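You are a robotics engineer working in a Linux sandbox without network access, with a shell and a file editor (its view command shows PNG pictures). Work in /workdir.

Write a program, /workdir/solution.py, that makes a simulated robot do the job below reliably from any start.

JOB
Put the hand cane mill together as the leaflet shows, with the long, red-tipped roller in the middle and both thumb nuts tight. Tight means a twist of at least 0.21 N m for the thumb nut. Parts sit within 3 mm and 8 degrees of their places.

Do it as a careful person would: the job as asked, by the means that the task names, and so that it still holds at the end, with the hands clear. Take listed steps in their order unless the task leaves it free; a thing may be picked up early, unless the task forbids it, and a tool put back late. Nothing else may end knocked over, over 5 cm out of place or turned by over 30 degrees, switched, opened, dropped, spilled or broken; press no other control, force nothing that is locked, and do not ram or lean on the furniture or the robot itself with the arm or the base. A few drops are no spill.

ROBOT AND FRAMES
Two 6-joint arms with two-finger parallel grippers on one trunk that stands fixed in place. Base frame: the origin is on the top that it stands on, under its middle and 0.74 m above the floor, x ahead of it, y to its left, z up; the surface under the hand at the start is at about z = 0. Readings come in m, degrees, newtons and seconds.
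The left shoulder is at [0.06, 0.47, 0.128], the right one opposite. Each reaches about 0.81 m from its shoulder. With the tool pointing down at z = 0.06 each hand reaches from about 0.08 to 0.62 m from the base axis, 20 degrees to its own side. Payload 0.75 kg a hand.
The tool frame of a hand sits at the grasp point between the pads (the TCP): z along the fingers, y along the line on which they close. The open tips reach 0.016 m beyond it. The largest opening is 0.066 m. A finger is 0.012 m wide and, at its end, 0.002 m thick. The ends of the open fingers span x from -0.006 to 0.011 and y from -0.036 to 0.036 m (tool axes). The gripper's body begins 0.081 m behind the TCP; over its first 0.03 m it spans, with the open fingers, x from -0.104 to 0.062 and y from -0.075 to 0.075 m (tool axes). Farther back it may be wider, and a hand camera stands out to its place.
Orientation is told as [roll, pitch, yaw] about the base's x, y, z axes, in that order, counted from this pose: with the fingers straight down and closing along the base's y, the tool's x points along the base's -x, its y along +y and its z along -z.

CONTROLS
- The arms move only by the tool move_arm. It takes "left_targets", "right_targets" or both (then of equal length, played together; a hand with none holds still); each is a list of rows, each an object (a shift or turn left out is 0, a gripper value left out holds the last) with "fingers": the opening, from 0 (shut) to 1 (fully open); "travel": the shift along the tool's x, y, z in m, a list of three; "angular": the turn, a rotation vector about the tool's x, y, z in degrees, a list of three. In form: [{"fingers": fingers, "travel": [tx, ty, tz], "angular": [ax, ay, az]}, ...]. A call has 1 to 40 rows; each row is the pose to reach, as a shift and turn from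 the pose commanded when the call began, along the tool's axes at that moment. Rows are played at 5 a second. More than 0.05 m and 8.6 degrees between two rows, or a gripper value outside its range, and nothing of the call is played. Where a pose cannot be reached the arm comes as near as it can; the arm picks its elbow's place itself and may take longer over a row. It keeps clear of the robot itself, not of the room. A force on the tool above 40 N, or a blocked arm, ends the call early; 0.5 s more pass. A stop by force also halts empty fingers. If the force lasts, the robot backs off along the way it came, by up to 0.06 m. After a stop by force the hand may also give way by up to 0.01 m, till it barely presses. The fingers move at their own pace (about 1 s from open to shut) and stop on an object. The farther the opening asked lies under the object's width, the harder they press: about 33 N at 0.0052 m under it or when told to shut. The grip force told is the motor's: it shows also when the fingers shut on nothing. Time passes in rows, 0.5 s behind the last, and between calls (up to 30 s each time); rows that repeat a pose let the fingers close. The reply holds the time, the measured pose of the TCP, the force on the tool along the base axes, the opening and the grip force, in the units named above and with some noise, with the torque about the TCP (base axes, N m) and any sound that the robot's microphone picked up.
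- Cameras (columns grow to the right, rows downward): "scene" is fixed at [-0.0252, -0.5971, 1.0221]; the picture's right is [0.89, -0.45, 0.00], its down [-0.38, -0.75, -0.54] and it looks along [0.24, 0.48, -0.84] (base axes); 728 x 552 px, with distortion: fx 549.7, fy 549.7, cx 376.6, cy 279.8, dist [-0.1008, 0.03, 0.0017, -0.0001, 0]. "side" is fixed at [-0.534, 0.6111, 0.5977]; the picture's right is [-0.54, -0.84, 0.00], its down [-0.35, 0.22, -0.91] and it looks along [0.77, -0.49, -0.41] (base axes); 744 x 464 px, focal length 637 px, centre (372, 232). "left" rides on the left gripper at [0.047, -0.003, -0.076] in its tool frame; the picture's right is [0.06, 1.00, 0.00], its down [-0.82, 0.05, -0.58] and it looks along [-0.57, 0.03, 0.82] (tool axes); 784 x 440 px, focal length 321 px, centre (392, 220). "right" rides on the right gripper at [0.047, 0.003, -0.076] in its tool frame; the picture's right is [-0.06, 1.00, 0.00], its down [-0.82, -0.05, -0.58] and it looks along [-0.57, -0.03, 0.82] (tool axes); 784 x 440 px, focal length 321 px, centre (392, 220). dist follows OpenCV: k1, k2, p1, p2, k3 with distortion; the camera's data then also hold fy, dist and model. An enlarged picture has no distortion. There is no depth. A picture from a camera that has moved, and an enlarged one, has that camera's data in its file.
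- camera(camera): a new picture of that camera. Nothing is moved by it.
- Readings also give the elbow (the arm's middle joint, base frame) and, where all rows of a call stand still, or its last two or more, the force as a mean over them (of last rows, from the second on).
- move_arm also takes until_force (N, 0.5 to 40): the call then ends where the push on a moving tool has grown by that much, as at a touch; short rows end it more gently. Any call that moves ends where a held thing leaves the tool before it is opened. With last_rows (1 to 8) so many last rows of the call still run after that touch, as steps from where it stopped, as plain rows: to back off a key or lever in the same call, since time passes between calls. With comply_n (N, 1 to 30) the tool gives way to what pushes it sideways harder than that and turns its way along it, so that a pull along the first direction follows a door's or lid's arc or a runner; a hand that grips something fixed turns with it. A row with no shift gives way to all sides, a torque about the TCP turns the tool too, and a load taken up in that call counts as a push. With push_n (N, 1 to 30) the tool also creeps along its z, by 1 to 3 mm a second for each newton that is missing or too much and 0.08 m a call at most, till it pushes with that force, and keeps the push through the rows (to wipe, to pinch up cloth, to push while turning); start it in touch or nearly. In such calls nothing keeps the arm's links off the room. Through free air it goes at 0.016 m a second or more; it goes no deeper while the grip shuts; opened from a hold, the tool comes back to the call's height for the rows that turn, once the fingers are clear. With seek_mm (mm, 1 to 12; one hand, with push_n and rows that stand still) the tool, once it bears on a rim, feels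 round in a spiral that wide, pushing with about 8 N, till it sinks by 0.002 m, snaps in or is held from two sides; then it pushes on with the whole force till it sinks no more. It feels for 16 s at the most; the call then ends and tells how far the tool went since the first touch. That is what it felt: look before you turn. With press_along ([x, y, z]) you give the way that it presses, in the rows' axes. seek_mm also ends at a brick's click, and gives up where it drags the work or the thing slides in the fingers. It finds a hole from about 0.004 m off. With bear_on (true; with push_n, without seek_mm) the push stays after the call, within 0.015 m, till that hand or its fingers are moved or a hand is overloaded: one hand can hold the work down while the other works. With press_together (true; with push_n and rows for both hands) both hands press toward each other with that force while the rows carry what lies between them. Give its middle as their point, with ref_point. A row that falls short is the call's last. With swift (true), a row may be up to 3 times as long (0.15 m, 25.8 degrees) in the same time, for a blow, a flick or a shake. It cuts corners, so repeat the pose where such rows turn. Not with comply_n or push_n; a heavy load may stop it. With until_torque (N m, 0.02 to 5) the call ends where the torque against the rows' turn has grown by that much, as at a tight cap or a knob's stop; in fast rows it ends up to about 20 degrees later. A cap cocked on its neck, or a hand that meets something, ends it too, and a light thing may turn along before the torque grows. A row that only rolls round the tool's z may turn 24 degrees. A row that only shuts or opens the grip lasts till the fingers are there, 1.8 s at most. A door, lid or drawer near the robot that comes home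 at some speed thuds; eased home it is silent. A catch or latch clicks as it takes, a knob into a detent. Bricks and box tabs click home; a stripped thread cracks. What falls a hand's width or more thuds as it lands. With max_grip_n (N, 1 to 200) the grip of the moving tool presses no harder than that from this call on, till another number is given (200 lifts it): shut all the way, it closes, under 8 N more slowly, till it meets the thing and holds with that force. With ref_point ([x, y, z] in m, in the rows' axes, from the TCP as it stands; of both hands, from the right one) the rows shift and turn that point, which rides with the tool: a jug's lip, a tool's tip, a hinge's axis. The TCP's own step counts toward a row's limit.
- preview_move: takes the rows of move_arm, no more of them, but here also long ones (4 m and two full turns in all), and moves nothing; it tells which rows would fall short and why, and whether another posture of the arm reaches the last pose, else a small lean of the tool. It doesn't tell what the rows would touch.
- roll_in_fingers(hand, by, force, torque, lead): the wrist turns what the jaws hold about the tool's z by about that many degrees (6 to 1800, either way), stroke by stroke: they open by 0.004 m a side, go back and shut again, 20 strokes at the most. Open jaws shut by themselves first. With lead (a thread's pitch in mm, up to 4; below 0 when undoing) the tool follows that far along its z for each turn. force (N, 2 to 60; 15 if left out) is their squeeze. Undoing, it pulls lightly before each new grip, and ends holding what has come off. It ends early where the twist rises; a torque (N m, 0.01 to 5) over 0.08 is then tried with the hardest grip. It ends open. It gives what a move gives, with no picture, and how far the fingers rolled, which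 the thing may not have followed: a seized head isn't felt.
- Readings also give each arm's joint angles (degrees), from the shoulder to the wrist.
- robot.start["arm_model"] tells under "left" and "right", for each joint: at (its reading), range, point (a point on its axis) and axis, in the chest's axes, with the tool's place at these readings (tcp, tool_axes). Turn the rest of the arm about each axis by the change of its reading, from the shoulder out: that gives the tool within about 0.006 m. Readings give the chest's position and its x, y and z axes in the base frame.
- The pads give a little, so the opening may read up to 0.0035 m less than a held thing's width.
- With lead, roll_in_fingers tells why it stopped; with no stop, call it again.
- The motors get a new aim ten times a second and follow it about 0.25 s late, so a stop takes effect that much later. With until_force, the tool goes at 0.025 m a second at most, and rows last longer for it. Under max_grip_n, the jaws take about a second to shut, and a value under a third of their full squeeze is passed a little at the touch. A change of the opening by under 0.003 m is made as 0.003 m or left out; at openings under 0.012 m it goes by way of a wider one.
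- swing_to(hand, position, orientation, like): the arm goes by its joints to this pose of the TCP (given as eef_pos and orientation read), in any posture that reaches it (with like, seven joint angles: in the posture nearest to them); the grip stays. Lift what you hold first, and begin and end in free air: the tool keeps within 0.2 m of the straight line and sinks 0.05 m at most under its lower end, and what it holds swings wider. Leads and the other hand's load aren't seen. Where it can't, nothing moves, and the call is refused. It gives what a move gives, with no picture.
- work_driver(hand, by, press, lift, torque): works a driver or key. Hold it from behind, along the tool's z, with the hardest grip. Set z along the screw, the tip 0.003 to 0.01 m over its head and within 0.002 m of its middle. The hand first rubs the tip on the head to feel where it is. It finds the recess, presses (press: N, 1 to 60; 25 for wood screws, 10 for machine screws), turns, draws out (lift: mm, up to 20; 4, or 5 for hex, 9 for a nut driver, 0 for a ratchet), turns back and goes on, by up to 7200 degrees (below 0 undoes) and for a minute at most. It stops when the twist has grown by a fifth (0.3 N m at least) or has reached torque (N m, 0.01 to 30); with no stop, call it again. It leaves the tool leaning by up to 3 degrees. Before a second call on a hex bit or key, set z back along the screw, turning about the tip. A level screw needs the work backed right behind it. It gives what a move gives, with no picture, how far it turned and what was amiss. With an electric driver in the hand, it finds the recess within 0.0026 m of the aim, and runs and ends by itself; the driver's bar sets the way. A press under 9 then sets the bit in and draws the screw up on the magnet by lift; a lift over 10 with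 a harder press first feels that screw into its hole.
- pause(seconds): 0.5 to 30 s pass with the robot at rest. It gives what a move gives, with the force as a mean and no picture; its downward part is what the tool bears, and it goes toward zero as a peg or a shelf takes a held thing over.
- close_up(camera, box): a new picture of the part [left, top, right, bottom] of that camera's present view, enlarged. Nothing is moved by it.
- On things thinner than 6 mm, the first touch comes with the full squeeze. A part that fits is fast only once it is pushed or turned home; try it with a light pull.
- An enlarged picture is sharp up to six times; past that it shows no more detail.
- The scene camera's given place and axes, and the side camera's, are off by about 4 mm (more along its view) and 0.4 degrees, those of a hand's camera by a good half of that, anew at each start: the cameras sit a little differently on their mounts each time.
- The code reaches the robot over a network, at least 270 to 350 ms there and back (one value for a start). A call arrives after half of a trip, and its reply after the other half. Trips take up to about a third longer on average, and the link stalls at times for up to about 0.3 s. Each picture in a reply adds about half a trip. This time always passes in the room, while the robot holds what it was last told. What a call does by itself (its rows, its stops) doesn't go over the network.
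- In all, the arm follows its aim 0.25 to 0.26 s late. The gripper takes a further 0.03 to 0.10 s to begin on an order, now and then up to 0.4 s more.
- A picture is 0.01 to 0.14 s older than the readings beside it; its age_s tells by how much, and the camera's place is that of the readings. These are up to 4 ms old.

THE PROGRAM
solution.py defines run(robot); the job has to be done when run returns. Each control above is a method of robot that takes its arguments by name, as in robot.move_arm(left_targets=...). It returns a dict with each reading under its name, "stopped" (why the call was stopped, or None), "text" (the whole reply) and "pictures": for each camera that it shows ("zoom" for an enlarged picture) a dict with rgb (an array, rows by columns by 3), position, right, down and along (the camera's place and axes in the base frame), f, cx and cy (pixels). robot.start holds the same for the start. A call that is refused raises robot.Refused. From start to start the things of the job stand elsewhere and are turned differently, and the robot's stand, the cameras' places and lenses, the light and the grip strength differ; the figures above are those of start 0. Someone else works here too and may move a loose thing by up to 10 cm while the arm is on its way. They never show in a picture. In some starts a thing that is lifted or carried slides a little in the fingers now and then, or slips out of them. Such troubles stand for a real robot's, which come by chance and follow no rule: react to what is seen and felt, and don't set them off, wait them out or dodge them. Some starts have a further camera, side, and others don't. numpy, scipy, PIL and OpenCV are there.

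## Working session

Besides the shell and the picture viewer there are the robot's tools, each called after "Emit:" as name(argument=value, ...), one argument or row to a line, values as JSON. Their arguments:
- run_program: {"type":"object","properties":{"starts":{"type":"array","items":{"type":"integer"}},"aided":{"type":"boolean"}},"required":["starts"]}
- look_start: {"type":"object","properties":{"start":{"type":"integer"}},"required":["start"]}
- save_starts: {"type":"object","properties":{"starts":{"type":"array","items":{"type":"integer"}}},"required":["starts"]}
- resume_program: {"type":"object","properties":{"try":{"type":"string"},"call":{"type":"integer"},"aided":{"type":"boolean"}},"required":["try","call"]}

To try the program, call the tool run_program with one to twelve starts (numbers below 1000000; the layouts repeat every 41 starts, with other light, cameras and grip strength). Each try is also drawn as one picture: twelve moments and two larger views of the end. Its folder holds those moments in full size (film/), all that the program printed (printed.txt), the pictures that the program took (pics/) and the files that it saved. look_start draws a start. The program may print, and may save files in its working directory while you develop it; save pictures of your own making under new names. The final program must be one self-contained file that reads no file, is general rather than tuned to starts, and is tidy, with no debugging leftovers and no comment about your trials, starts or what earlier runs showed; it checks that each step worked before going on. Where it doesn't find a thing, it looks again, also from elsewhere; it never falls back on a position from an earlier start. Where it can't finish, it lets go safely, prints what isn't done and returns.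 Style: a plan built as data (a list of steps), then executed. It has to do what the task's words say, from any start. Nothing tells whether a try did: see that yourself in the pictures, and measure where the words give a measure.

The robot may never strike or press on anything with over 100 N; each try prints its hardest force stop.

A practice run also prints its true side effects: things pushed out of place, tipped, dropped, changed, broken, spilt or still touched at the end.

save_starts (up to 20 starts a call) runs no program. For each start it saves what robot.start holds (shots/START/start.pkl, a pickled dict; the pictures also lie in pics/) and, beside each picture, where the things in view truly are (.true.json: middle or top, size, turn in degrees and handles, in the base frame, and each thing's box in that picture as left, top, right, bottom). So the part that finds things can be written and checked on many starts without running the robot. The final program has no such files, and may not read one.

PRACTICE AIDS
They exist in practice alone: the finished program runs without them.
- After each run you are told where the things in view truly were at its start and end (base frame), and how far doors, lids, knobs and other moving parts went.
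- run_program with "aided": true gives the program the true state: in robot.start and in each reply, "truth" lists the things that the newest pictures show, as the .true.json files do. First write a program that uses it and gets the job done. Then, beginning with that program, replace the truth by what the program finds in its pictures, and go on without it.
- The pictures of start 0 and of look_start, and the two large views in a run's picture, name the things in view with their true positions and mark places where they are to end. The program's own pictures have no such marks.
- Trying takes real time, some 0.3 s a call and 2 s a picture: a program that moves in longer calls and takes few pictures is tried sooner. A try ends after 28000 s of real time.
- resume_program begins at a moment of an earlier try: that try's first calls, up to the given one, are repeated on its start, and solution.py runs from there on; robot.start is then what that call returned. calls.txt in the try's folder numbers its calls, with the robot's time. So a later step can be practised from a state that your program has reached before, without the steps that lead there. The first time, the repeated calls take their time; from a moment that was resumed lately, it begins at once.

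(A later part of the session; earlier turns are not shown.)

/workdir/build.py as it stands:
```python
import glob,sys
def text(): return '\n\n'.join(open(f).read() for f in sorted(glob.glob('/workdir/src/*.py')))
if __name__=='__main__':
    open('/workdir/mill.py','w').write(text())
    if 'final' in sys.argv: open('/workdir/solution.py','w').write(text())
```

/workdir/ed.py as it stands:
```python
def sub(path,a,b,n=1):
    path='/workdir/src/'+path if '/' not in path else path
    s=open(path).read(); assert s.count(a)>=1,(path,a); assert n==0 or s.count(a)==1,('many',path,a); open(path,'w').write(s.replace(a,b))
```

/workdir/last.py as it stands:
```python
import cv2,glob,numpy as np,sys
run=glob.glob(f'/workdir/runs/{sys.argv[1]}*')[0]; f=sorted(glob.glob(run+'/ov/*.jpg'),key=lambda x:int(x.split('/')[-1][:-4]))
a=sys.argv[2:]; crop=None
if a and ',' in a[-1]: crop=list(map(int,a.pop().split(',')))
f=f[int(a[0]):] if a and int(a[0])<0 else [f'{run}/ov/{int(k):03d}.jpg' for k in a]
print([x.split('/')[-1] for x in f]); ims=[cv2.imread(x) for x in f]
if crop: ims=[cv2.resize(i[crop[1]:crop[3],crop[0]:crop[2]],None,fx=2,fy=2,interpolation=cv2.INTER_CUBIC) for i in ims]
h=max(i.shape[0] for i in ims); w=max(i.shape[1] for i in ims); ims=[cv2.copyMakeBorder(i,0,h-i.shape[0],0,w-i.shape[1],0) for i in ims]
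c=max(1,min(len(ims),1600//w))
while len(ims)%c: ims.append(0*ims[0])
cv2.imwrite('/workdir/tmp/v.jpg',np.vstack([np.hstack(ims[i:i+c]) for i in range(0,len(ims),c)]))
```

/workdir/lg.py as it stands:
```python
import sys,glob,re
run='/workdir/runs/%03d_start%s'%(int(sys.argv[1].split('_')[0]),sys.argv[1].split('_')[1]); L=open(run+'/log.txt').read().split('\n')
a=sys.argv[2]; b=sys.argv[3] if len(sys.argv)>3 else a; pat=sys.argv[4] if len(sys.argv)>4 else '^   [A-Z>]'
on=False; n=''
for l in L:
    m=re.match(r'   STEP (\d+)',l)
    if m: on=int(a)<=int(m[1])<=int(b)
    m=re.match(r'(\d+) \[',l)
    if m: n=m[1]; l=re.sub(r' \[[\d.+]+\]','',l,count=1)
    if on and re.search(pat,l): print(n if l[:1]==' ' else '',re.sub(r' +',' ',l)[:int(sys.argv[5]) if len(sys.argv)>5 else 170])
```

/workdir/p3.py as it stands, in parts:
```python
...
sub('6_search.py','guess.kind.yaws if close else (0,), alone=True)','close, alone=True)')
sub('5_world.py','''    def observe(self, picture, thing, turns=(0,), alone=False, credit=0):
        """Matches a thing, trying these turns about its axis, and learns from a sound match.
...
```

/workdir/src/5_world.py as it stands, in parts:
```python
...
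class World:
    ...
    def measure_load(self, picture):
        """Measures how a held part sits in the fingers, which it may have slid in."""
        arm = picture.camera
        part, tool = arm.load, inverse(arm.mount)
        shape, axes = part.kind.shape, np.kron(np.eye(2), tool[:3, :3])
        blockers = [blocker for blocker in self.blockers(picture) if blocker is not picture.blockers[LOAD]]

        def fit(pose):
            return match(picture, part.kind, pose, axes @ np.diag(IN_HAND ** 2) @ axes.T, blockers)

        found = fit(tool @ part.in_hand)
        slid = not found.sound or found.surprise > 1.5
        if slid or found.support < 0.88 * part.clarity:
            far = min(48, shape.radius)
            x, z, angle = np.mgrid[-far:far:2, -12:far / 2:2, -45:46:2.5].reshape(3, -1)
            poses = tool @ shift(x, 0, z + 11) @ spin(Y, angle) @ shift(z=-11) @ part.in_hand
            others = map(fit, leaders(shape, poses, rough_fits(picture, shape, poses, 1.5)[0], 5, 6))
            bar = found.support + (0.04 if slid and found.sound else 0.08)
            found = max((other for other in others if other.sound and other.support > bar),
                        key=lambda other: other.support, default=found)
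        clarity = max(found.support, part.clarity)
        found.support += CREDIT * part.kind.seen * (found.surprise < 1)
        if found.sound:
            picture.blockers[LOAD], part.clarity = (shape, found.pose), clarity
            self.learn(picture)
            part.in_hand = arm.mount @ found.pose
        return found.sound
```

View /workdir/tmp/v.jpg

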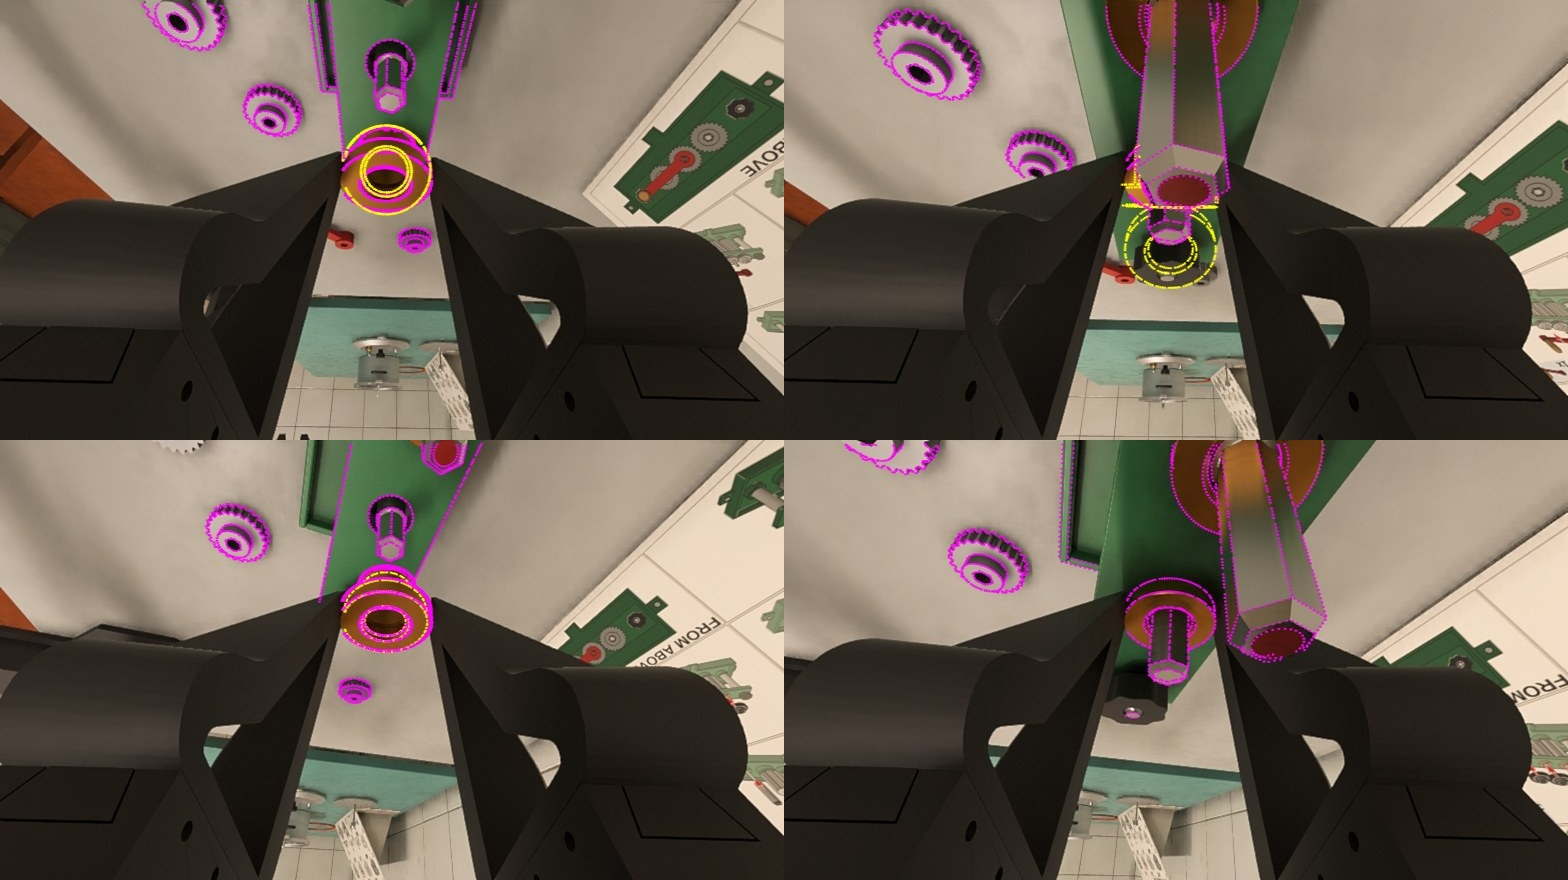

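```bash
cd /workdir && python3 lg.py 45_56 3 3 '^(   (CHOOSE|>|long|short|WEAVE|LOAD|SEATED))' 110 | head -60; python3 last.py 045_start56 160 162 165 169
```

```text
126  CHOOSE long roller [359. 337. 24.] 90/-91 left angle 45 w 48 tilt 46
130  short roller: sup 0.61 sur 1.0 len 431 d [-0.12 1.03 0.17 -0.12 0.17 -0.08]
130  short roller: sup 0.69 sur 1.0 len 232 d [-0.17 0.17 -0.63 -0.08 0.08 0.01]
130  long roller: sup 0.48 sur 0.7 len 946 d [ 0.07 -0.1 -0.89 0.03 0.02 0.11]
130  long roller: sup 0.37 sur 0.5 len 942 d [-0.14 -0.04 -0.37 -0.12 -0.13 0.02]
130  long roller: sup 0.37 sur 0.4 len 949 d [-0.36 -0.05 -0.56 -0.1 -0.35 0.04]
130  long roller: sup 0.33 sur 0.6 len 956 d [-0.68 -0.05 -0.92 -0.03 -0.73 0.1 ]
130  long roller: sup 0.39 sur 0.7 len 955 d [-0.57 -0.01 -0.29 -0.21 -0.54 0.09]
135  long roller: sup 0.47 sur 1.1 len 1180 d [-0.2 0.94 1.26 -0.72 -0.16 1.57]
135  short roller: sup 0.67 sur 0.7 len 376 d [ 0.19 0.24 -0.03 -0.02 0.09 -0.02]
135  LOAD True [-0.84 1.06 0.22 -0.62 -0.11 1.9 ] gap 47.3
137  long roller: sup 0.48 sur 0.5 len 1170 d [ 0.24 -0.83 0.8 0.13 0.1 -0.1 ]
137  short roller: sup 0.65 sur 0.8 len 339 d [-0.05 0.35 0.16 -0.05 -0.06 0.03]
137  LOAD True [-1.36 1.73 0.89 -0.44 -0.1 1.81] gap 47.0
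141  long roller: sup 0.54 sur 0.3 len 1156 d [ 0.04 0.12 0.19 -0.16 0.12 0.42]
141  LOAD True [-1.36 1.54 0.89 -0.49 -0.24 2.27] gap 47.0
143  long roller: sup 0.54 sur 0.0 len 1157 d [ 0.03 -0.01 -0.02 0.01 0.02 0.02]
143  LOAD True [-1.32 1.53 0.85 -0.47 -0.25 2.3 ] gap 47.0
149  long roller: sup 0.55 sur 0.2 len 1172 d [-0.04 -0.45 0.07 0.45 0.01 0.09]
149  LOAD True [-1.3 1.48 0.9 -0.16 0.1 2.36] gap 47.0
152  long roller: sup 0.59 sur 0.7 len 934 d [ 0.22 0.03 1.63 -0.04 0.02 0.44]
152  SEATED [-0.1 0. -1.6] 0/-105
['160.jpg', '162.jpg', '165.jpg', '169.jpg'][ WARN:0@0.011] global loadsave.cpp:275 findDecoder imread_('/workdir/runs/045_start56/ov/160.jpg'): can't open/read file: check file path/integrity
[ WARN:0@0.011] global loadsave.cpp:275 findDecoder imread_('/workdir/runs/045_start56/ov/162.jpg'): can't open/read file: check file path/integrity
Traceback (most recent call last):
  File "/workdir/last.py", line 8, in <module>
    h=max(i.shape[0] for i in ims); w=max(i.shape[1] for i in ims); ims=[cv2.copyMakeBorder(i,0,h-i.shape[0],0,w-i.shape[1],0) for i in ims]
  File "/workdir/last.py", line 8, in <genexpr>
    h=max(i.shape[0] for i in ims); w=max(i.shape[1] for i in ims); ims=[cv2.copyMakeBorder(i,0,h-i.shape[0],0,w-i.shape[1],0) for i in ims]
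          ^^^^^^^
AttributeError: 'NoneType' object has no attribute 'shape'
```

View /workdir/tmp/v.jpg

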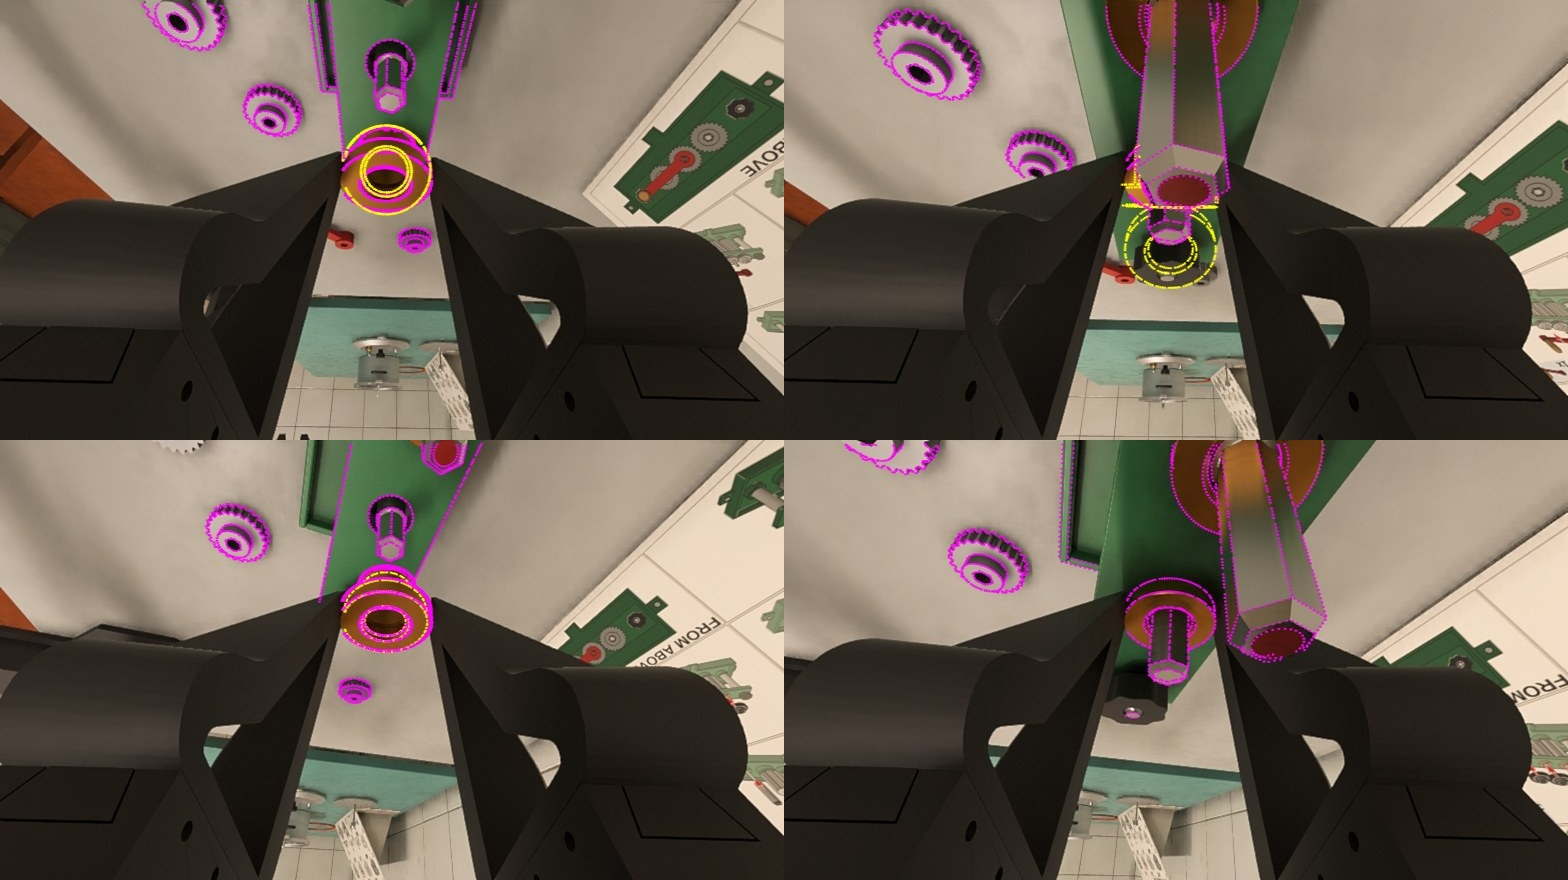

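```bash
cd /workdir && python3 lg.py 45_56 4 4 '^(   (CHOOSE|>|short|WEAVE|LOAD|SEATED))' 110 | head -60; python3 last.py 045_start56 163 165 169 171
```

```text
152  CHOOSE short roller [330. 570. 0.] 0/79 left angle 0 w 14 tilt 0
158  short roller: sup 0.47 sur 2.1 len 890 d [-0.12 -0.36 -0.33 0.04 3.37 -4.95]
158  short roller: sup 0.49 sur 0.8 len 885 d [-0.14 -0.37 -0.26 0.01 -0.92 1.07]
158  short roller: sup 0.42 sur 1.2 len 878 d [-0.11 -0.37 -0.4 0.05 -1.52 1.94]
158  short roller: sup 0.37 sur 1.0 len 872 d [-0.15 -0.32 -0.36 0.03 -1.14 1.39]
158  short roller: sup 0.36 sur 1.0 len 890 d [-0.06 -0.32 -0.48 0.07 0.86 -1.35]
163  short roller: sup 0.53 sur 1.0 len 1099 d [-0.28 -1.72 -0.91 0.4 -1.1 0.9 ]
163  LOAD True [ 0.11 -1.56 0.63 -0.25 -0.45 1.24] gap 13.4
165  short roller: sup 0.16 sur 3.1 len 1024 d [ 0.58 -5.9 5.14 -4.38 1.02 -1.74]
165  short roller: sup 0.45 sur 0.9 len 991 d [ 0.06 -0.53 1.57 0.3 1.28 -1.54]
165  short roller: sup 0.45 sur 4.2 len 985 d [-0.05 -4.68 10.39 5.13 1.37 -1.26]
165  short roller: sup 0.45 sur 2.1 len 990 d [-0.03 -1.04 5.72 0.23 1.27 -1.48]
165  short roller: sup 0.42 sur 2.9 len 999 d [-0.3 2.76 6.64 -1.93 1.28 -1.69]
165  short roller: sup 0.45 sur 2.6 len 989 d [ 0.06 -3.02 4.57 5.2 1.36 -1.29]
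165  short roller: sup 0.45 sur 4.3 len 991 d [-0.25 -2.71 11.79 -2.32 1.01 -1.35]
165  LOAD True [ 0.28 -2.29 24.23 -0.56 -0.39 -0.76] gap 12.0
169  short roller: sup 0.35 sur 3.5 len 920 d [-0.36 -1.93 -0.4 1.54 5.88 -8.11]
169  short roller: sup 0.41 sur 3.1 len 974 d [ 0.18 2.53 -3.81 -1. 5.02 -5.89]
169  short roller: sup 0.31 sur 2.4 len 919 d [-0.73 3.82 -0.29 -2.04 3.17 -3.58]
169  short roller: sup 0.32 sur 2.5 len 922 d [-1.34 1.62 0.22 -0.98 3.8 -4.82]
169  short roller: sup 0.29 sur 2.3 len 929 d [-1.32 1.56 -3.4 -0.34 2.14 -3.15]
169  short roller: sup 0.42 sur 2.9 len 975 d [ 0.4 -1.84 -3. 1.38 4.82 -5.63]
169  short roller: sup 0.24 sur 2.1 len 928 d [-0.24 3.78 -0.22 -1.56 2.7 -2.57]
169  LOAD True [-0.04 -1.98 22.97 -4.41 -0.96 -8.17] gap 10.9
171  short roller: sup 0.46 sur 1.6 len 990 d [-0.05 -0.56 0.41 0.27 2.89 -3.53]
171  short roller: sup 0.45 sur 2.1 len 990 d [ 0.1 0.13 -3.94 0.26 2.95 -3.61]
171  short roller: sup 0.44 sur 2.7 len 982 d [-0.06 4.21 -4.72 -2.04 2.9 -3.6 ]
171  short roller: sup 0.30 sur 2.2 len 938 d [-1.26 3.12 -3.9 -1.23 0.59 -1.58]
171  short roller: sup 0.43 sur 3.9 len 992 d [-0.17 7.96 -5.47 -4.23 2.93 -3.64]
171  short roller: sup 0.30 sur 2.3 len 944 d [-0.42 4.85 -3.7 -2.51 0.2 -0.47]
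171  short roller: sup 0.45 sur 3.3 len 990 d [ 0.2 0.69 -8.21 0.3 2.9 -3.57]
171  LOAD True [ -0.26 -1.54 23.68 -4.7 -0.87 -12.74] gap 10.9
173  short roller: sup 0.48 sur 0.6 len 986 d [ 0.21 -1.07 0.17 0.59 0.73 -0.73]
173  LOAD True [ -0.35 -0.92 24.54 -5.3 -0.86 -13.77] gap 10.9
178  short roller: sup 0.47 sur 0.3 len 986 d [ 0.15 0.6 -0.4 -0.27 -0.12 0.27]
178  LOAD True [ -0.26 -1.33 23.89 -5.04 -0.74 -13.48] gap 10.9
181  short roller: sup 0.55 sur 0.4 len 788 d [-0.08 -0.33 -0.09 -0.21 0.54 -0.44]
181  SEATED [-0.1 0.1 -0.1] 0/15
['163.jpg', '165.jpg', '169.jpg', '171.jpg']
```

View /workdir/tmp/v.jpg

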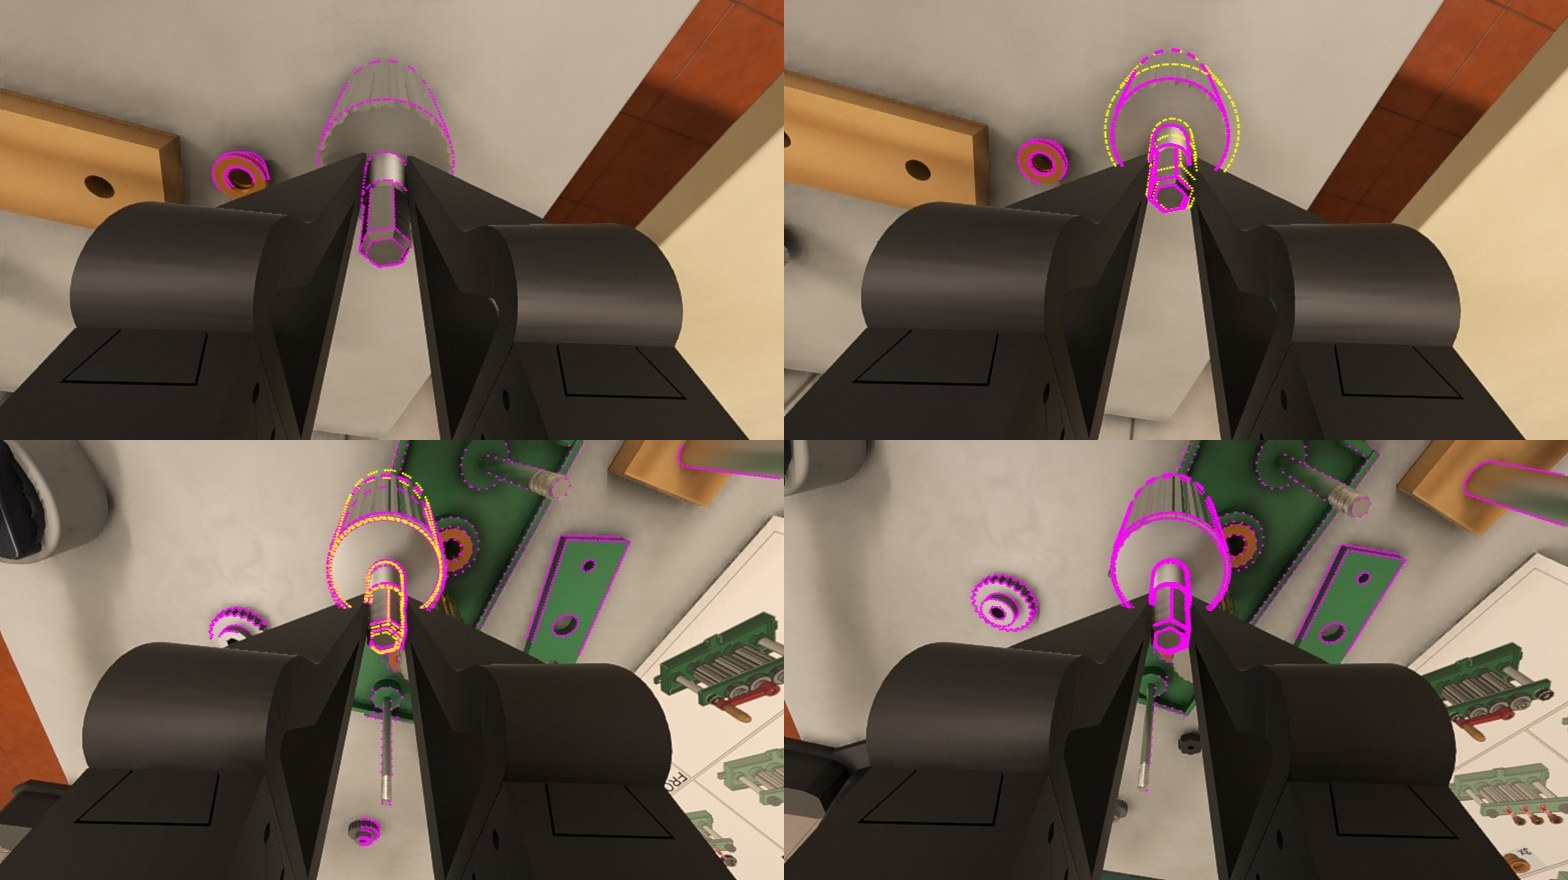

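```bash
cd /workdir && python3 - <<'EOF'
from ed import sub
sub('5_world.py','''            found = max((other for other in others if other.sound and other.support > bar),
''','''            found = max((other for other in others if other.sound and other.length > 200 and other.support > bar),
''')
EOF
python3 build.py && python3 dry.py 1 13 && rm -rf src_bak_046 && cp -r src src_bak_046; df -h /workdir | tail -1
```

```text
1 (300, -50) 16 *later7 l14 l7 l51>r7 l7 l0>r0 r0 r0>l7 r0 r7 l7 l0>r7 r7 r7 r14 r0 t 1387 calls 460 cpu 21
13 (200, -50) 16 *gearr21 l21 l14 l45>r7 l0 l7>r0 r0 l7 r0 l0>r0 l7 l14>r0 r0 r7 r0 r29>r0 t 1391 calls 470 cpu 24
/dev/vda        252G  8.7G   73G  11% /
```

Emit:
run_program(
  starts=[42,43,45,47,51,54,57,63,65,67],
)

```text
start 42: the program ran to its end; ended at 2336 s after 863 calls; force stops 0; side effects: none; picture: runs/046_start42/film.png
truly, at the start (base frame, m): bronze bush middle [0.18, 0.163, 0.009], turned 107.0 degrees; short roller middle [0.537, 0.328, 0.024], turned -96.0 degrees; gear middle [0.43, -0.239, 0.011], turned 128.0 degrees; bronze bush middle [0.302, 0.335, 0.009], turned 151.0 degrees; long roller middle [0.217, 0.093, 0.075], turned -71.0 degrees; gear middle [0.096, -0.22, 0.011], turned -125.0 degrees; bronze bush middle [0.169, 0.006, 0.009], turned -147.0 degrees; short roller middle [0.558, 0.375, 0.064], turned 158.0 degrees; gear middle [0.348, -0.359, 0.011], turned -169.0 degrees; spacer tube middle [0.407, 0.188, 0.062], turned -92.0 degrees; spacer tube middle [0.405, 0.138, 0.062], turned -92.0 degrees; bridge plate middle [0.399, -0.041, 0.006], turned -89.0 degrees; crank middle [0.479, -0.386, 0.037], turned 172.0 degrees; thumb nut middle [0.347, -0.24, 0.009], turned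 79.0 degrees; thumb nut middle [0.226, -0.261, 0.009], turned 158.0 degrees; draining block middle [0.411, 0.278, 0.02], turned -92.0 degrees
truly, at the end (base frame, m): bronze bush middle [0.3, -0.001, 0.118], turned 117.0 degrees; short roller middle [0.3, -0.1, 0.084], turned 29.0 degrees; gear middle [0.3, -0.05, 0.138], turned -159.0 degrees; bronze bush middle [0.3, -0.1, 0.118], turned -62.0 degrees; long roller middle [0.3, -0.05, 0.095], turned -31.0 degrees; gear middle [0.3, -0.099, 0.138], turned 149.0 degrees; bronze bush middle [0.3, -0.05, 0.118], turned 124.0 degrees; short roller middle [0.3, -0.001, 0.084], turned 106.0 degrees; gear middle [0.3, -0.001, 0.138], turned -134.0 degrees; spacer tube middle [0.3, -0.155, 0.07], turned -156.0 degrees; spacer tube middle [0.3, 0.056, 0.07], turned -107.0 degrees; bridge plate middle [0.3, -0.051, 0.115], turned -90.0 degrees; crank middle [0.299, -0.103, 0.184], turned -91.0 degrees; thumb nut middle [0.3, -0.155, 0.13], turned 23.0 degrees; thumb nut middle [0.3, 0.055, 0.13], turned 22.0 degrees; draining block middle [0.41, 0.278, 0.02], turned -93.0 degrees
DONE
863 calls cpu 161 MB 344

start 43: the program ran to its end; ended at 2046 s after 764 calls; force stops 0; side effects: none; picture: runs/046_start43/film.png
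truly, at the start (base frame, m): bronze bush middle [0.415, 0.315, 0.009], turned 77.0 degrees; short roller middle [0.561, 0.412, 0.064], turned -6.0 degrees; gear middle [0.227, -0.045, 0.011], turned 73.0 degrees; bronze bush middle [0.283, 0.347, 0.009], turned -38.0 degrees; long roller middle [0.257, 0.477, 0.024], turned -67.0 degrees; gear middle [0.331, -0.084, 0.011], turned 78.0 degrees; bronze bush middle [0.205, 0.496, 0.012], turned -131.0 degrees; short roller middle [0.282, 0.582, 0.064], turned -14.0 degrees; gear middle [0.481, 0.017, 0.011], turned -116.0 degrees; spacer tube middle [0.406, 0.432, 0.062], turned -85.0 degrees; spacer tube middle [0.411, 0.382, 0.062], turned -85.0 degrees; bridge plate middle [0.143, 0.193, 0.006], turned -86.0 degrees; crank middle [0.469, -0.199, 0.037], turned 112.0 degrees; thumb nut middle [0.192, 0.029, 0.009], turned -5.0 degrees; thumb nut middle [0.041, -0.25, 0.009], turned -81.0 degrees; draining block middle [0.399, 0.522, 0.02], turned -85.0 degrees
truly, at the end (base frame, m): bronze bush middle [0.3, 0.151, 0.118], turned 44.0 degrees; short roller middle [0.3, 0.2, 0.084], turned -60.0 degrees; gear middle [0.3, 0.15, 0.138], turned 142.0 degrees; bronze bush middle [0.3, 0.2, 0.118], turned -45.0 degrees; long roller middle [0.3, 0.15, 0.095], turned 30.0 degrees; gear middle [0.3, 0.2, 0.138], turned 180.0 degrees; bronze bush middle [0.3, 0.101, 0.118], turned -128.0 degrees; short roller middle [0.3, 0.101, 0.084], turned -105.0 degrees; gear middle [0.3, 0.1, 0.138], turned -105.0 degrees; spacer tube middle [0.3, 0.255, 0.07], turned -112.0 degrees; spacer tube middle [0.3, 0.045, 0.07], turned -142.0 degrees; bridge plate middle [0.299, 0.151, 0.115], turned -90.0 degrees; crank middle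 [0.299, 0.098, 0.184], turned -90.0 degrees; thumb nut middle [0.3, 0.255, 0.13], turned 72.0 degrees; thumb nut middle [0.3, 0.045, 0.13], turned 116.0 degrees; draining block middle [0.399, 0.522, 0.02], turned -85.0 degrees
DONE
764 calls cpu 164 MB 336

start 45: the program ran to its end; ended at 2344 s after 857 calls; force stops 0; side effects: none; picture: runs/046_start45/film.png
truly, at the start (base frame, m): bronze bush middle [0.226, 0.059, 0.009], turned -90.0 degrees; short roller middle [0.592, 0.135, 0.064], turned 140.0 degrees; gear middle [0.337, -0.575, 0.011], turned 94.0 degrees; bronze bush middle [0.431, 0.397, 0.009], turned -32.0 degrees; long roller middle [0.312, 0.094, 0.075], turned 65.0 degrees; gear middle [0.239, -0.363, 0.011], turned -106.0 degrees; bronze bush middle [0.36, 0.345, 0.009], turned -115.0 degrees; short roller middle [0.535, 0.308, 0.064], turned 126.0 degrees; gear middle [0.481, -0.493, 0.011], turned 63.0 degrees; spacer tube middle [0.415, 0.046, 0.062], turned -86.0 degrees; spacer tube middle [0.418, -0.004, 0.062], turned -86.0 degrees; bridge plate middle [0.44, -0.185, 0.006], turned -101.0 degrees; crank middle [0.36, -0.44, 0.037], turned -54.0 degrees; thumb nut middle [0.034, -0.293, 0.009], turned -57.0 degrees; thumb nut middle [0.268, -0.525, 0.009], turned 113.0 degrees; draining block middle [0.409, 0.136, 0.02], turned -86.0 degrees
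truly, at the end (base frame, m): bronze bush middle [0.3, -0.15, 0.118], turned -133.0 degrees; short roller middle [0.3, -0.2, 0.084], turned -15.0 degrees; gear middle [0.3, -0.15, 0.138], turned 150.0 degrees; bronze bush middle [0.3, -0.2, 0.118], turned -123.0 degrees; long roller middle [0.3, -0.15, 0.095], turned 30.0 degrees; gear middle [0.3, -0.199, 0.138], turned -75.0 degrees; bronze bush middle [0.3, -0.1, 0.118], turned 171.0 degrees; short roller middle [0.3, -0.1, 0.084], turned 60.0 degrees; gear middle [0.3, -0.1, 0.138], turned 120.0 degrees; spacer tube middle [0.3, -0.255, 0.07], turned -97.0 degrees; spacer tube middle [0.3, -0.045, 0.07], turned -83.0 degrees; bridge plate middle [0.3, -0.15, 0.115], turned -90.0 degrees; crank middle [0.3, -0.203, 0.183], turned -90.0 degrees; thumb nut middle [0.3, -0.255, 0.13], turned -110.0 degrees; thumb nut middle [0.3, -0.045, 0.13], turned 162.0 degrees
DONE
857 calls cpu 159 MB 340

start 47: the program ran to its end; ended at 3001 s after 1112 calls; force stops 0; side effects: none; picture: runs/046_start47/film.png
truly, at the start (base frame, m): bronze bush middle [0.142, 0.012, 0.009], turned -48.0 degrees; short roller middle [0.547, 0.357, 0.024], turned -89.0 degrees; gear middle [0.281, -0.326, 0.011], turned 21.0 degrees; bronze bush middle [0.192, 0.446, 0.009], turned -66.0 degrees; long roller middle [0.293, 0.175, 0.024], turned 97.0 degrees; gear middle [0.177, -0.273, 0.011], turned -17.0 degrees; bronze bush middle [0.508, 0.279, 0.009], turned -50.0 degrees; short roller middle [0.577, 0.402, 0.064], turned -125.0 degrees; gear middle [0.349, -0.484, 0.011], turned 94.0 degrees; spacer tube middle [0.425, 0.225, 0.062], turned -90.0 degrees; spacer tube middle [0.425, 0.175, 0.062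], turned -90.0 degrees; bridge plate middle [0.47, -0.045, 0.006], turned -99.0 degrees; crank middle [0.512, -0.317, 0.037], turned -156.0 degrees; thumb nut middle [0.203, 0.068, 0.009], turned 132.0 degrees; thumb nut middle [0.208, -0.36, 0.009], turned 68.0 degrees; draining block middle [0.425, 0.315, 0.02], turned -90.0 degrees
truly, at the end (base frame, m): bronze bush middle [0.3, 0.049, 0.118], turned 52.0 degrees; short roller middle [0.3, -0.049, 0.084], turned 69.0 degrees; gear middle [0.281, -0.326, 0.011], turned 21.0 degrees; bronze bush middle [0.3, -0.049, 0.118], turned -179.0 degrees; long roller middle [0.3, 0.0, 0.095], turned -150.0 degrees; gear middle [0.177, -0.273, 0.011], turned -17.0 degrees; bronze bush middle [0.3, 0.0, 0.118], turned -70.0 degrees; short roller middle [0.3, 0.049, 0.084], turned -178.0 degrees; gear middle [0.349, -0.484, 0.011], turned 94.0 degrees; spacer tube middle [0.3, 0.104, 0.07], turned -126.0 degrees; spacer tube middle [0.3, -0.104, 0.07], turned -171.0 degrees; bridge plate middle [0.301, 0.0, 0.115], turned -90.0 degrees; crank middle [0.512, -0.317, 0.037], turned -156.0 degrees; thumb nut middle [0.3, 0.105, 0.13], turned -110.0 degrees; thumb nut middle [0.3, -0.105, 0.13], turned 25.0 degrees; draining block middle [0.425, 0.315, 0.02], turned -90.0 degrees
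Trying to fit the right bush: the bronze bush will not go home
Trying to fit the right bush: left arm stopped: stopped in row 17 (left hand): the held thing left the tool; the commanded pose is now the measured one
Trying to fit the right bush: left arm stopped: stopped in row 11 (left hand): the held thing left the tool; the commanded pose is now the measured one
Trying to fit the right bush: cannot find a bronze bush
Trying to fit the right bush: cannot find a bronze bush
Trying to fit the right bush: cannot find a bronze bush
Trying to fit the right bush: cannot find a bronze bush
Trying to fit the right bush: cannot find a bronze bush
OVERTIME
1112 calls cpu 234 MB 340

start 51: the program ran to its end; ended at 2375 s after 867 calls; force stops 0; side effects: none; picture: runs/046_start51/film.png
truly, at the start (base frame, m): bronze bush middle [0.189, -0.16, 0.009], turned 61.0 degrees; short roller middle [0.298, 0.245, 0.064], turned 134.0 degrees; gear middle [0.164, -0.232, 0.011], turned 82.0 degrees; bronze bush middle [0.106, 0.129, 0.009], turned -174.0 degrees; long roller middle [0.3, 0.133, 0.075], turned 175.0 degrees; gear middle [0.196, -0.35, 0.011], turned -67.0 degrees; bronze bush middle [0.517, 0.085, 0.009], turned -59.0 degrees; short roller middle [0.628, 0.249, 0.064], turned -86.0 degrees; gear middle [0.141, -0.587, 0.011], turned 116.0 degrees; spacer tube middle [0.425, 0.075, 0.062], turned -90.0 degrees; spacer tube middle [0.425, 0.025, 0.062], turned -90.0 degrees; bridge plate middle [0.451, -0.194, 0.006], turned -107.0 degrees; crank middle [0.411, -0.418, 0.037], turned -169.0 degrees; thumb nut middle [0.289, -0.412, 0.009], turned -125.0 degrees; thumb nut middle [0.442, -0.491, 0.009], turned 40.0 degrees; draining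 block middle [0.425, 0.165, 0.02], turned -90.0 degrees
truly, at the end (base frame, m): bronze bush middle [0.3, -0.15, 0.118], turned 61.0 degrees; short roller middle [0.3, -0.101, 0.084], turned 119.0 degrees; gear middle [0.3, -0.15, 0.138], turned 90.0 degrees; bronze bush middle [0.3, -0.199, 0.118], turned -95.0 degrees; long roller middle [0.3, -0.15, 0.095], turned 151.0 degrees; gear middle [0.3, -0.1, 0.138], turned -61.0 degrees; bronze bush middle [0.3, -0.1, 0.118], turned -117.0 degrees; short roller middle [0.3, -0.2, 0.084], turned 136.0 degrees; gear middle [0.299, -0.2, 0.138], turned -104.0 degrees; spacer tube middle [0.3, -0.255, 0.07], turned -157.0 degrees; spacer tube middle [0.3, -0.045, 0.07], turned -141.0 degrees; bridge plate middle [0.3, -0.149, 0.115], turned -90.0 degrees; crank middle [0.3, -0.203, 0.183], turned -90.0 degrees; thumb nut middle [0.3, -0.255, 0.13], turned -164.0 degrees; thumb nut middle [0.3, -0.045, 0.13], turned 118.0 degrees
DONE
867 calls cpu 158 MB 336

start 54: the program ran to its end; ended at 2304 s after 878 calls; force stops 0; side effects: none; picture: runs/046_start54/film.png
truly, at the start (base frame, m): bronze bush middle [0.4, 0.238, 0.009], turned 68.0 degrees; short roller middle [0.256, 0.14, 0.064], turned 72.0 degrees; gear middle [0.373, -0.335, 0.011], turned -40.0 degrees; bronze bush middle [0.158, 0.363, 0.009], turned -162.0 degrees; long roller middle [0.12, 0.079, 0.075], turned -32.0 degrees; gear middle [0.087, -0.072, 0.011], turned -90.0 degrees; bronze bush middle [0.11, 0.276, 0.009], turned -158.0 degrees; short roller middle [0.451, 0.393, 0.024], turned -91.0 degrees; gear middle [0.262, -0.458, 0.011], turned -2.0 degrees; spacer tube middle [0.325, 0.175, 0.062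], turned -90.0 degrees; spacer tube middle [0.325, 0.125, 0.062], turned -90.0 degrees; bridge plate middle [0.372, -0.064, 0.006], turned -89.0 degrees; crank middle [0.022, -0.28, 0.037], turned 147.0 degrees; thumb nut middle [0.293, 0.041, 0.009], turned -18.0 degrees; thumb nut middle [0.347, -0.235, 0.009], turned -3.0 degrees; draining block middle [0.325, 0.265, 0.02], turned -90.0 degrees
truly, at the end (base frame, m): short roller middle [0.2, 0.0, 0.084], turned -14.0 degrees; gear middle [0.2, -0.051, 0.138], turned 30.0 degrees; bronze bush middle [0.2, -0.1, 0.118], turned -33.0 degrees; long roller middle [0.2, -0.05, 0.095], turned -30.0 degrees; gear middle [0.2, -0.099, 0.138], turned 15.0 degrees; short roller middle [0.2, -0.099, 0.084], turned -45.0 degrees; gear middle [0.2, 0.0, 0.138], turned 106.0 degrees; spacer tube middle [0.2, 0.055, 0.07], turned -113.0 degrees; spacer tube middle [0.2, -0.156, 0.07], turned -99.0 degrees; bridge plate middle [0.2, -0.051, 0.115], turned -90.0 degrees; crank middle [0.199, -0.104, 0.183], turned -90.0 degrees; thumb nut middle [0.2, 0.055, 0.13], turned -64.0 degrees; thumb nut middle [0.2, -0.155, 0.13], turned -19.0 degrees; draining block middle [0.325, 0.265, 0.02], turned -90.0 degrees
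Trying to fit the crank: nowhere to put the crank
Trying to fit the crank: nowhere to put the crank
Trying to fit the crank: nowhere to put the crank
DONE
878 calls cpu 167 MB 328

start 57: the program ran to its end; ended at 2598 s after 945 calls; force stops 0; side effects: none; picture: runs/046_start57/film.png
truly, at the start (base frame, m): bronze bush middle [0.229, 0.269, 0.009], turned -132.0 degrees; short roller middle [0.251, 0.192, 0.064], turned 155.0 degrees; gear middle [0.029, -0.093, 0.011], turned 113.0 degrees; bronze bush middle [0.22, 0.116, 0.009], turned 87.0 degrees; long roller middle [0.234, 0.047, 0.075], turned -95.0 degrees; gear middle [0.078, -0.236, 0.011], turned -46.0 degrees; bronze bush middle [0.139, 0.306, 0.009], turned 146.0 degrees; short roller middle [0.24, 0.406, 0.064], turned -175.0 degrees; gear middle [0.211, -0.642, 0.011], turned -151.0 degrees; spacer tube middle [0.34, 0.053, 0.062], turned -90.0 degrees; spacer tube middle [0.34, 0.003, 0.062], turned -90.0 degrees; bridge plate middle [0.382, -0.189, 0.006], turned -88.0 degrees; crank middle [0.31, -0.422, 0.037], turned -90.0 degrees; thumb nut middle [0.25, -0.363, 0.009], turned 125.0 degrees; thumb nut middle [0.385, -0.415, 0.009], turned -79.0 degrees; draining block middle [0.34, 0.143, 0.02], turned -90.0 degrees
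truly, at the end (base frame, m): bronze bush middle [0.2, -0.151, 0.118], turned -180.0 degrees; short roller middle [0.2, -0.2, 0.084], turned -180.0 degrees; gear middle [0.2, -0.2, 0.138], turned 60.0 degrees; long roller middle [0.2, -0.15, 0.095], turned -30.0 degrees; gear middle [0.2, -0.1, 0.138], turned -133.0 degrees; bronze bush middle [0.2, -0.2, 0.118], turned 114.0 degrees; short roller middle [0.2, -0.1, 0.084], turned -134.0 degrees; gear middle [0.2, -0.151, 0.138], turned -34.0 degrees; spacer tube middle [0.2, -0.255, 0.07], turned -96.0 degrees; spacer tube middle [0.2, -0.045, 0.07], turned -52.0 degrees; bridge plate middle [0.2, -0.15, 0.115], turned -90.0 degrees; crank middle [0.2, -0.204, 0.183], turned -90.0 degrees; thumb nut middle [0.2, -0.255, 0.13], turned 117.0 degrees; thumb nut middle [0.2, -0.045, 0.13], turned -20.0 degrees
Trying to make room round the mill: right arm stopped: stopped in row 7 (right hand): the held thing left the tool; the commanded pose is now the measured one
DONE
945 calls cpu 217 MB 341

start 63: the program ran to its end; ended at 2379 s after 838 calls; force stops 0; side effects: none; picture: runs/046_start63/film.png
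truly, at the start (base frame, m): bronze bush middle [0.268, 0.411, 0.009], turned -171.0 degrees; short roller middle [0.519, 0.255, 0.064], turned 174.0 degrees; gear middle [0.123, -0.137, 0.011], turned -90.0 degrees; bronze bush middle [0.041, 0.114, 0.009], turned -6.0 degrees; long roller middle [0.334, 0.061, 0.075], turned 57.0 degrees; gear middle [0.166, -0.595, 0.011], turned -2.0 degrees; bronze bush middle [0.149, 0.033, 0.009], turned 86.0 degrees; short roller middle [0.121, 0.332, 0.064], turned 17.0 degrees; gear middle [0.215, -0.339, 0.011], turned 134.0 degrees; spacer tube middle [0.384, 0.173, 0.062], turned -92.0 degrees; spacer tube middle [0.383, 0.123, 0.062], turned -92.0 degrees; bridge plate middle [0.418, -0.128, 0.006], turned -89.0 degrees; crank middle [0.5, -0.39, 0.037], turned -160.0 degrees; thumb nut middle [0.324, -0.272, 0.009], turned -93.0 degrees; thumb nut middle [0.256, -0.455, 0.009], turned -5.0 degrees; draining block middle [0.387, 0.263, 0.02], turned -92.0 degrees
truly, at the end (base frame, m): bronze bush middle [0.25, -0.1, 0.118], turned 169.0 degrees; short roller middle [0.25, -0.051, 0.084], turned 105.0 degrees; gear middle [0.25, -0.149, 0.138], turned 179.0 degrees; bronze bush middle [0.25, -0.15, 0.118], turned 93.0 degrees; long roller middle [0.25, -0.1, 0.095], turned 89.0 degrees; gear middle [0.25, -0.05, 0.138], turned 105.0 degrees; bronze bush middle [0.25, -0.05, 0.118], turned -145.0 degrees; short roller middle [0.25, -0.149, 0.084], turned 60.0 degrees; gear middle [0.25, -0.1, 0.138], turned 141.0 degrees; spacer tube middle [0.25, -0.205, 0.07], turned -143.0 degrees; spacer tube middle [0.25, 0.005, 0.07], turned -123.0 degrees; bridge plate middle [0.249, -0.101, 0.115], turned -90.0 degrees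; crank middle [0.25, -0.153, 0.184], turned -90.0 degrees; thumb nut middle [0.25, 0.005, 0.13], turned -22.0 degrees; thumb nut middle [0.25, -0.205, 0.13], turned 27.0 degrees
DONE
838 calls cpu 147 MB 346

start 65: the program ran to its end; ended at 2164 s after 814 calls; force stops 0; side effects: none; picture: runs/046_start65/film.png
truly, at the start (base frame, m): bronze bush middle [0.289, 0.513, 0.009], turned -122.0 degrees; short roller middle [0.325, 0.484, 0.024], turned -92.0 degrees; gear middle [0.16, 0.059, 0.011], turned -70.0 degrees; bronze bush middle [0.165, 0.207, 0.009], turned 11.0 degrees; long roller middle [0.227, 0.279, 0.075], turned 177.0 degrees; gear middle [0.185, -0.152, 0.011], turned 20.0 degrees; bronze bush middle [0.293, 0.281, 0.009], turned 62.0 degrees; short roller middle [0.56, 0.436, 0.064], turned -78.0 degrees; gear middle [0.336, -0.395, 0.011], turned 47.0 degrees; spacer tube middle [0.455, 0.266, 0.062], turned -91.0 degrees; spacer tube middle [0.454, 0.216, 0.062], turned -91.0 degrees; bridge plate middle [0.461, -0.025, 0.006], turned -82.0 degrees; crank middle [0.371, -0.24, 0.037], turned -111.0 degrees; thumb nut middle [0.149, -0.015, 0.009], turned 180.0 degrees; thumb nut middle [0.046, -0.306, 0.009], turned 146.0 degrees; draining block middle [0.457, 0.356, 0.02], turned -91.0 degrees
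truly, at the end (base frame, m): bronze bush middle [0.301, 0.051, 0.118], turned 124.0 degrees; short roller middle [0.3, 0.0, 0.084], turned -90.0 degrees; gear middle [0.16, 0.082, 0.011], turned 156.0 degrees; bronze bush middle [0.3, 0.001, 0.118], turned 31.0 degrees; long roller middle [0.3, 0.05, 0.095], turned 150.0 degrees; gear middle [0.301, 0.099, 0.138], turned -134.0 degrees; bronze bush middle [0.3, 0.1, 0.118], turned 47.0 degrees; short roller middle [0.3, 0.1, 0.084], turned -136.0 degrees; gear middle [0.301, 0.05, 0.138], turned -90.0 degrees; spacer tube middle [0.301, 0.155, 0.07], turned -126.0 degrees; bridge plate middle [0.301, 0.051, 0.115], turned -90.0 degrees; crank middle [0.371, -0.24, 0.037], turned -111.0 degrees; thumb nut middle [0.3, 0.155, 0.13], turned -65.0 degrees; thumb nut middle [0.3, -0.055, 0.13], turned 27.0 degrees; draining block middle [0.457, 0.356, 0.02], turned -91.0 degrees
Trying to fit the right thumb nut: the thumb nut is not where it was
Trying to fit the middle gear: left arm stopped: stopped in row 17 (left hand): the held thing left the tool; the commanded pose is now the measured one
Trying to fit the right gear: cannot get at a gear
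Trying to fit the right gear: cannot get at a gear
Trying to fit the right gear: cannot get at a gear
Trying to fit the right gear: cannot get at a gear
Trying to fit the right gear: cannot get at a gear
Trying to fit the right gear: cannot get at a gear
Trying to fit the right gear: cannot get at a gear
Trying to fit the right gear: cannot get at a gear
Trying to fit the right gear: cannot get at a gear
NOT DONE fit the right gear
814 calls cpu 196 MB 339

start 67: the program ran to its end; ended at 2504 s after 897 calls; force stops 0; side effects: none; picture: runs/046_start67/film.png
truly, at the start (base frame, m): bronze bush middle [0.109, 0.167, 0.009], turned 14.0 degrees; short roller middle [0.218, 0.297, 0.064], turned -122.0 degrees; gear middle [0.368, -0.209, 0.011], turned -94.0 degrees; bronze bush middle [0.114, 0.063, 0.009], turned -75.0 degrees; long roller middle [0.175, 0.172, 0.075], turned 4.0 degrees; gear middle [0.281, -0.327, 0.011], turned 96.0 degrees; bronze bush middle [0.204, 0.412, 0.009], turned 143.0 degrees; short roller middle [0.252, 0.438, 0.024], turned 93.0 degrees; gear middle [0.082, -0.091, 0.011], turned -26.0 degrees; spacer tube middle [0.406, 0.201, 0.062], turned -86.0 degrees; spacer tube middle [0.41, 0.151, 0.062], turned -86.0 degrees; bridge plate middle [0.407, -0.032, 0.006], turned -105.0 degrees; crank middle [0.406, -0.356, 0.037], turned 162.0 degrees; thumb nut middle [0.229, -0.186, 0.009], turned 173.0 degrees; thumb nut middle [0.013, -0.09, 0.009], turned 98.0 degrees; draining block middle [0.4, 0.291, 0.02], turned -86.0 degrees
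truly, at the end (base frame, m): bronze bush middle [0.25, -0.049, 0.118], turned 89.0 degrees; short roller middle [0.25, 0.05, 0.084], turned -153.0 degrees; gear middle [0.25, 0.05, 0.138], turned -93.0 degrees; bronze bush middle [0.25, 0.0, 0.118], turned 35.0 degrees; long roller middle [0.25, 0.0, 0.095], turned -30.0 degrees; gear middle [0.249, -0.001, 0.138], turned 145.0 degrees; bronze bush middle [0.25, 0.05, 0.118], turned 102.0 degrees; short roller middle [0.25, -0.049, 0.084], turned -91.0 degrees; gear middle [0.25, -0.049, 0.138], turned -150.0 degrees; spacer tube middle [0.251, 0.105, 0.07], turned -106.0 degrees; spacer tube middle [0.25, -0.104, 0.07], turned -145.0 degrees; bridge plate middle [0.25, 0.001, 0.115], turned -90.0 degrees; crank middle [0.25, -0.054, 0.183], turned -90.0 degrees; thumb nut middle [0.25, 0.105, 0.13], turned 159.0 degrees; thumb nut middle [0.25, -0.105, 0.13], turned 67.0 degrees; draining block middle [0.399, 0.291, 0.02], turned -86.0 degrees
Trying to fit the left spacer tube: left arm stopped: stopped in row 8 (left hand): the held thing left the tool; the commanded pose is now the measured one
Trying to fit the left gear: right arm stopped: stopped in row 10 (right hand): the held thing left the tool; the commanded pose is now the measured one
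DONE
897 calls cpu 178 MB 335
```

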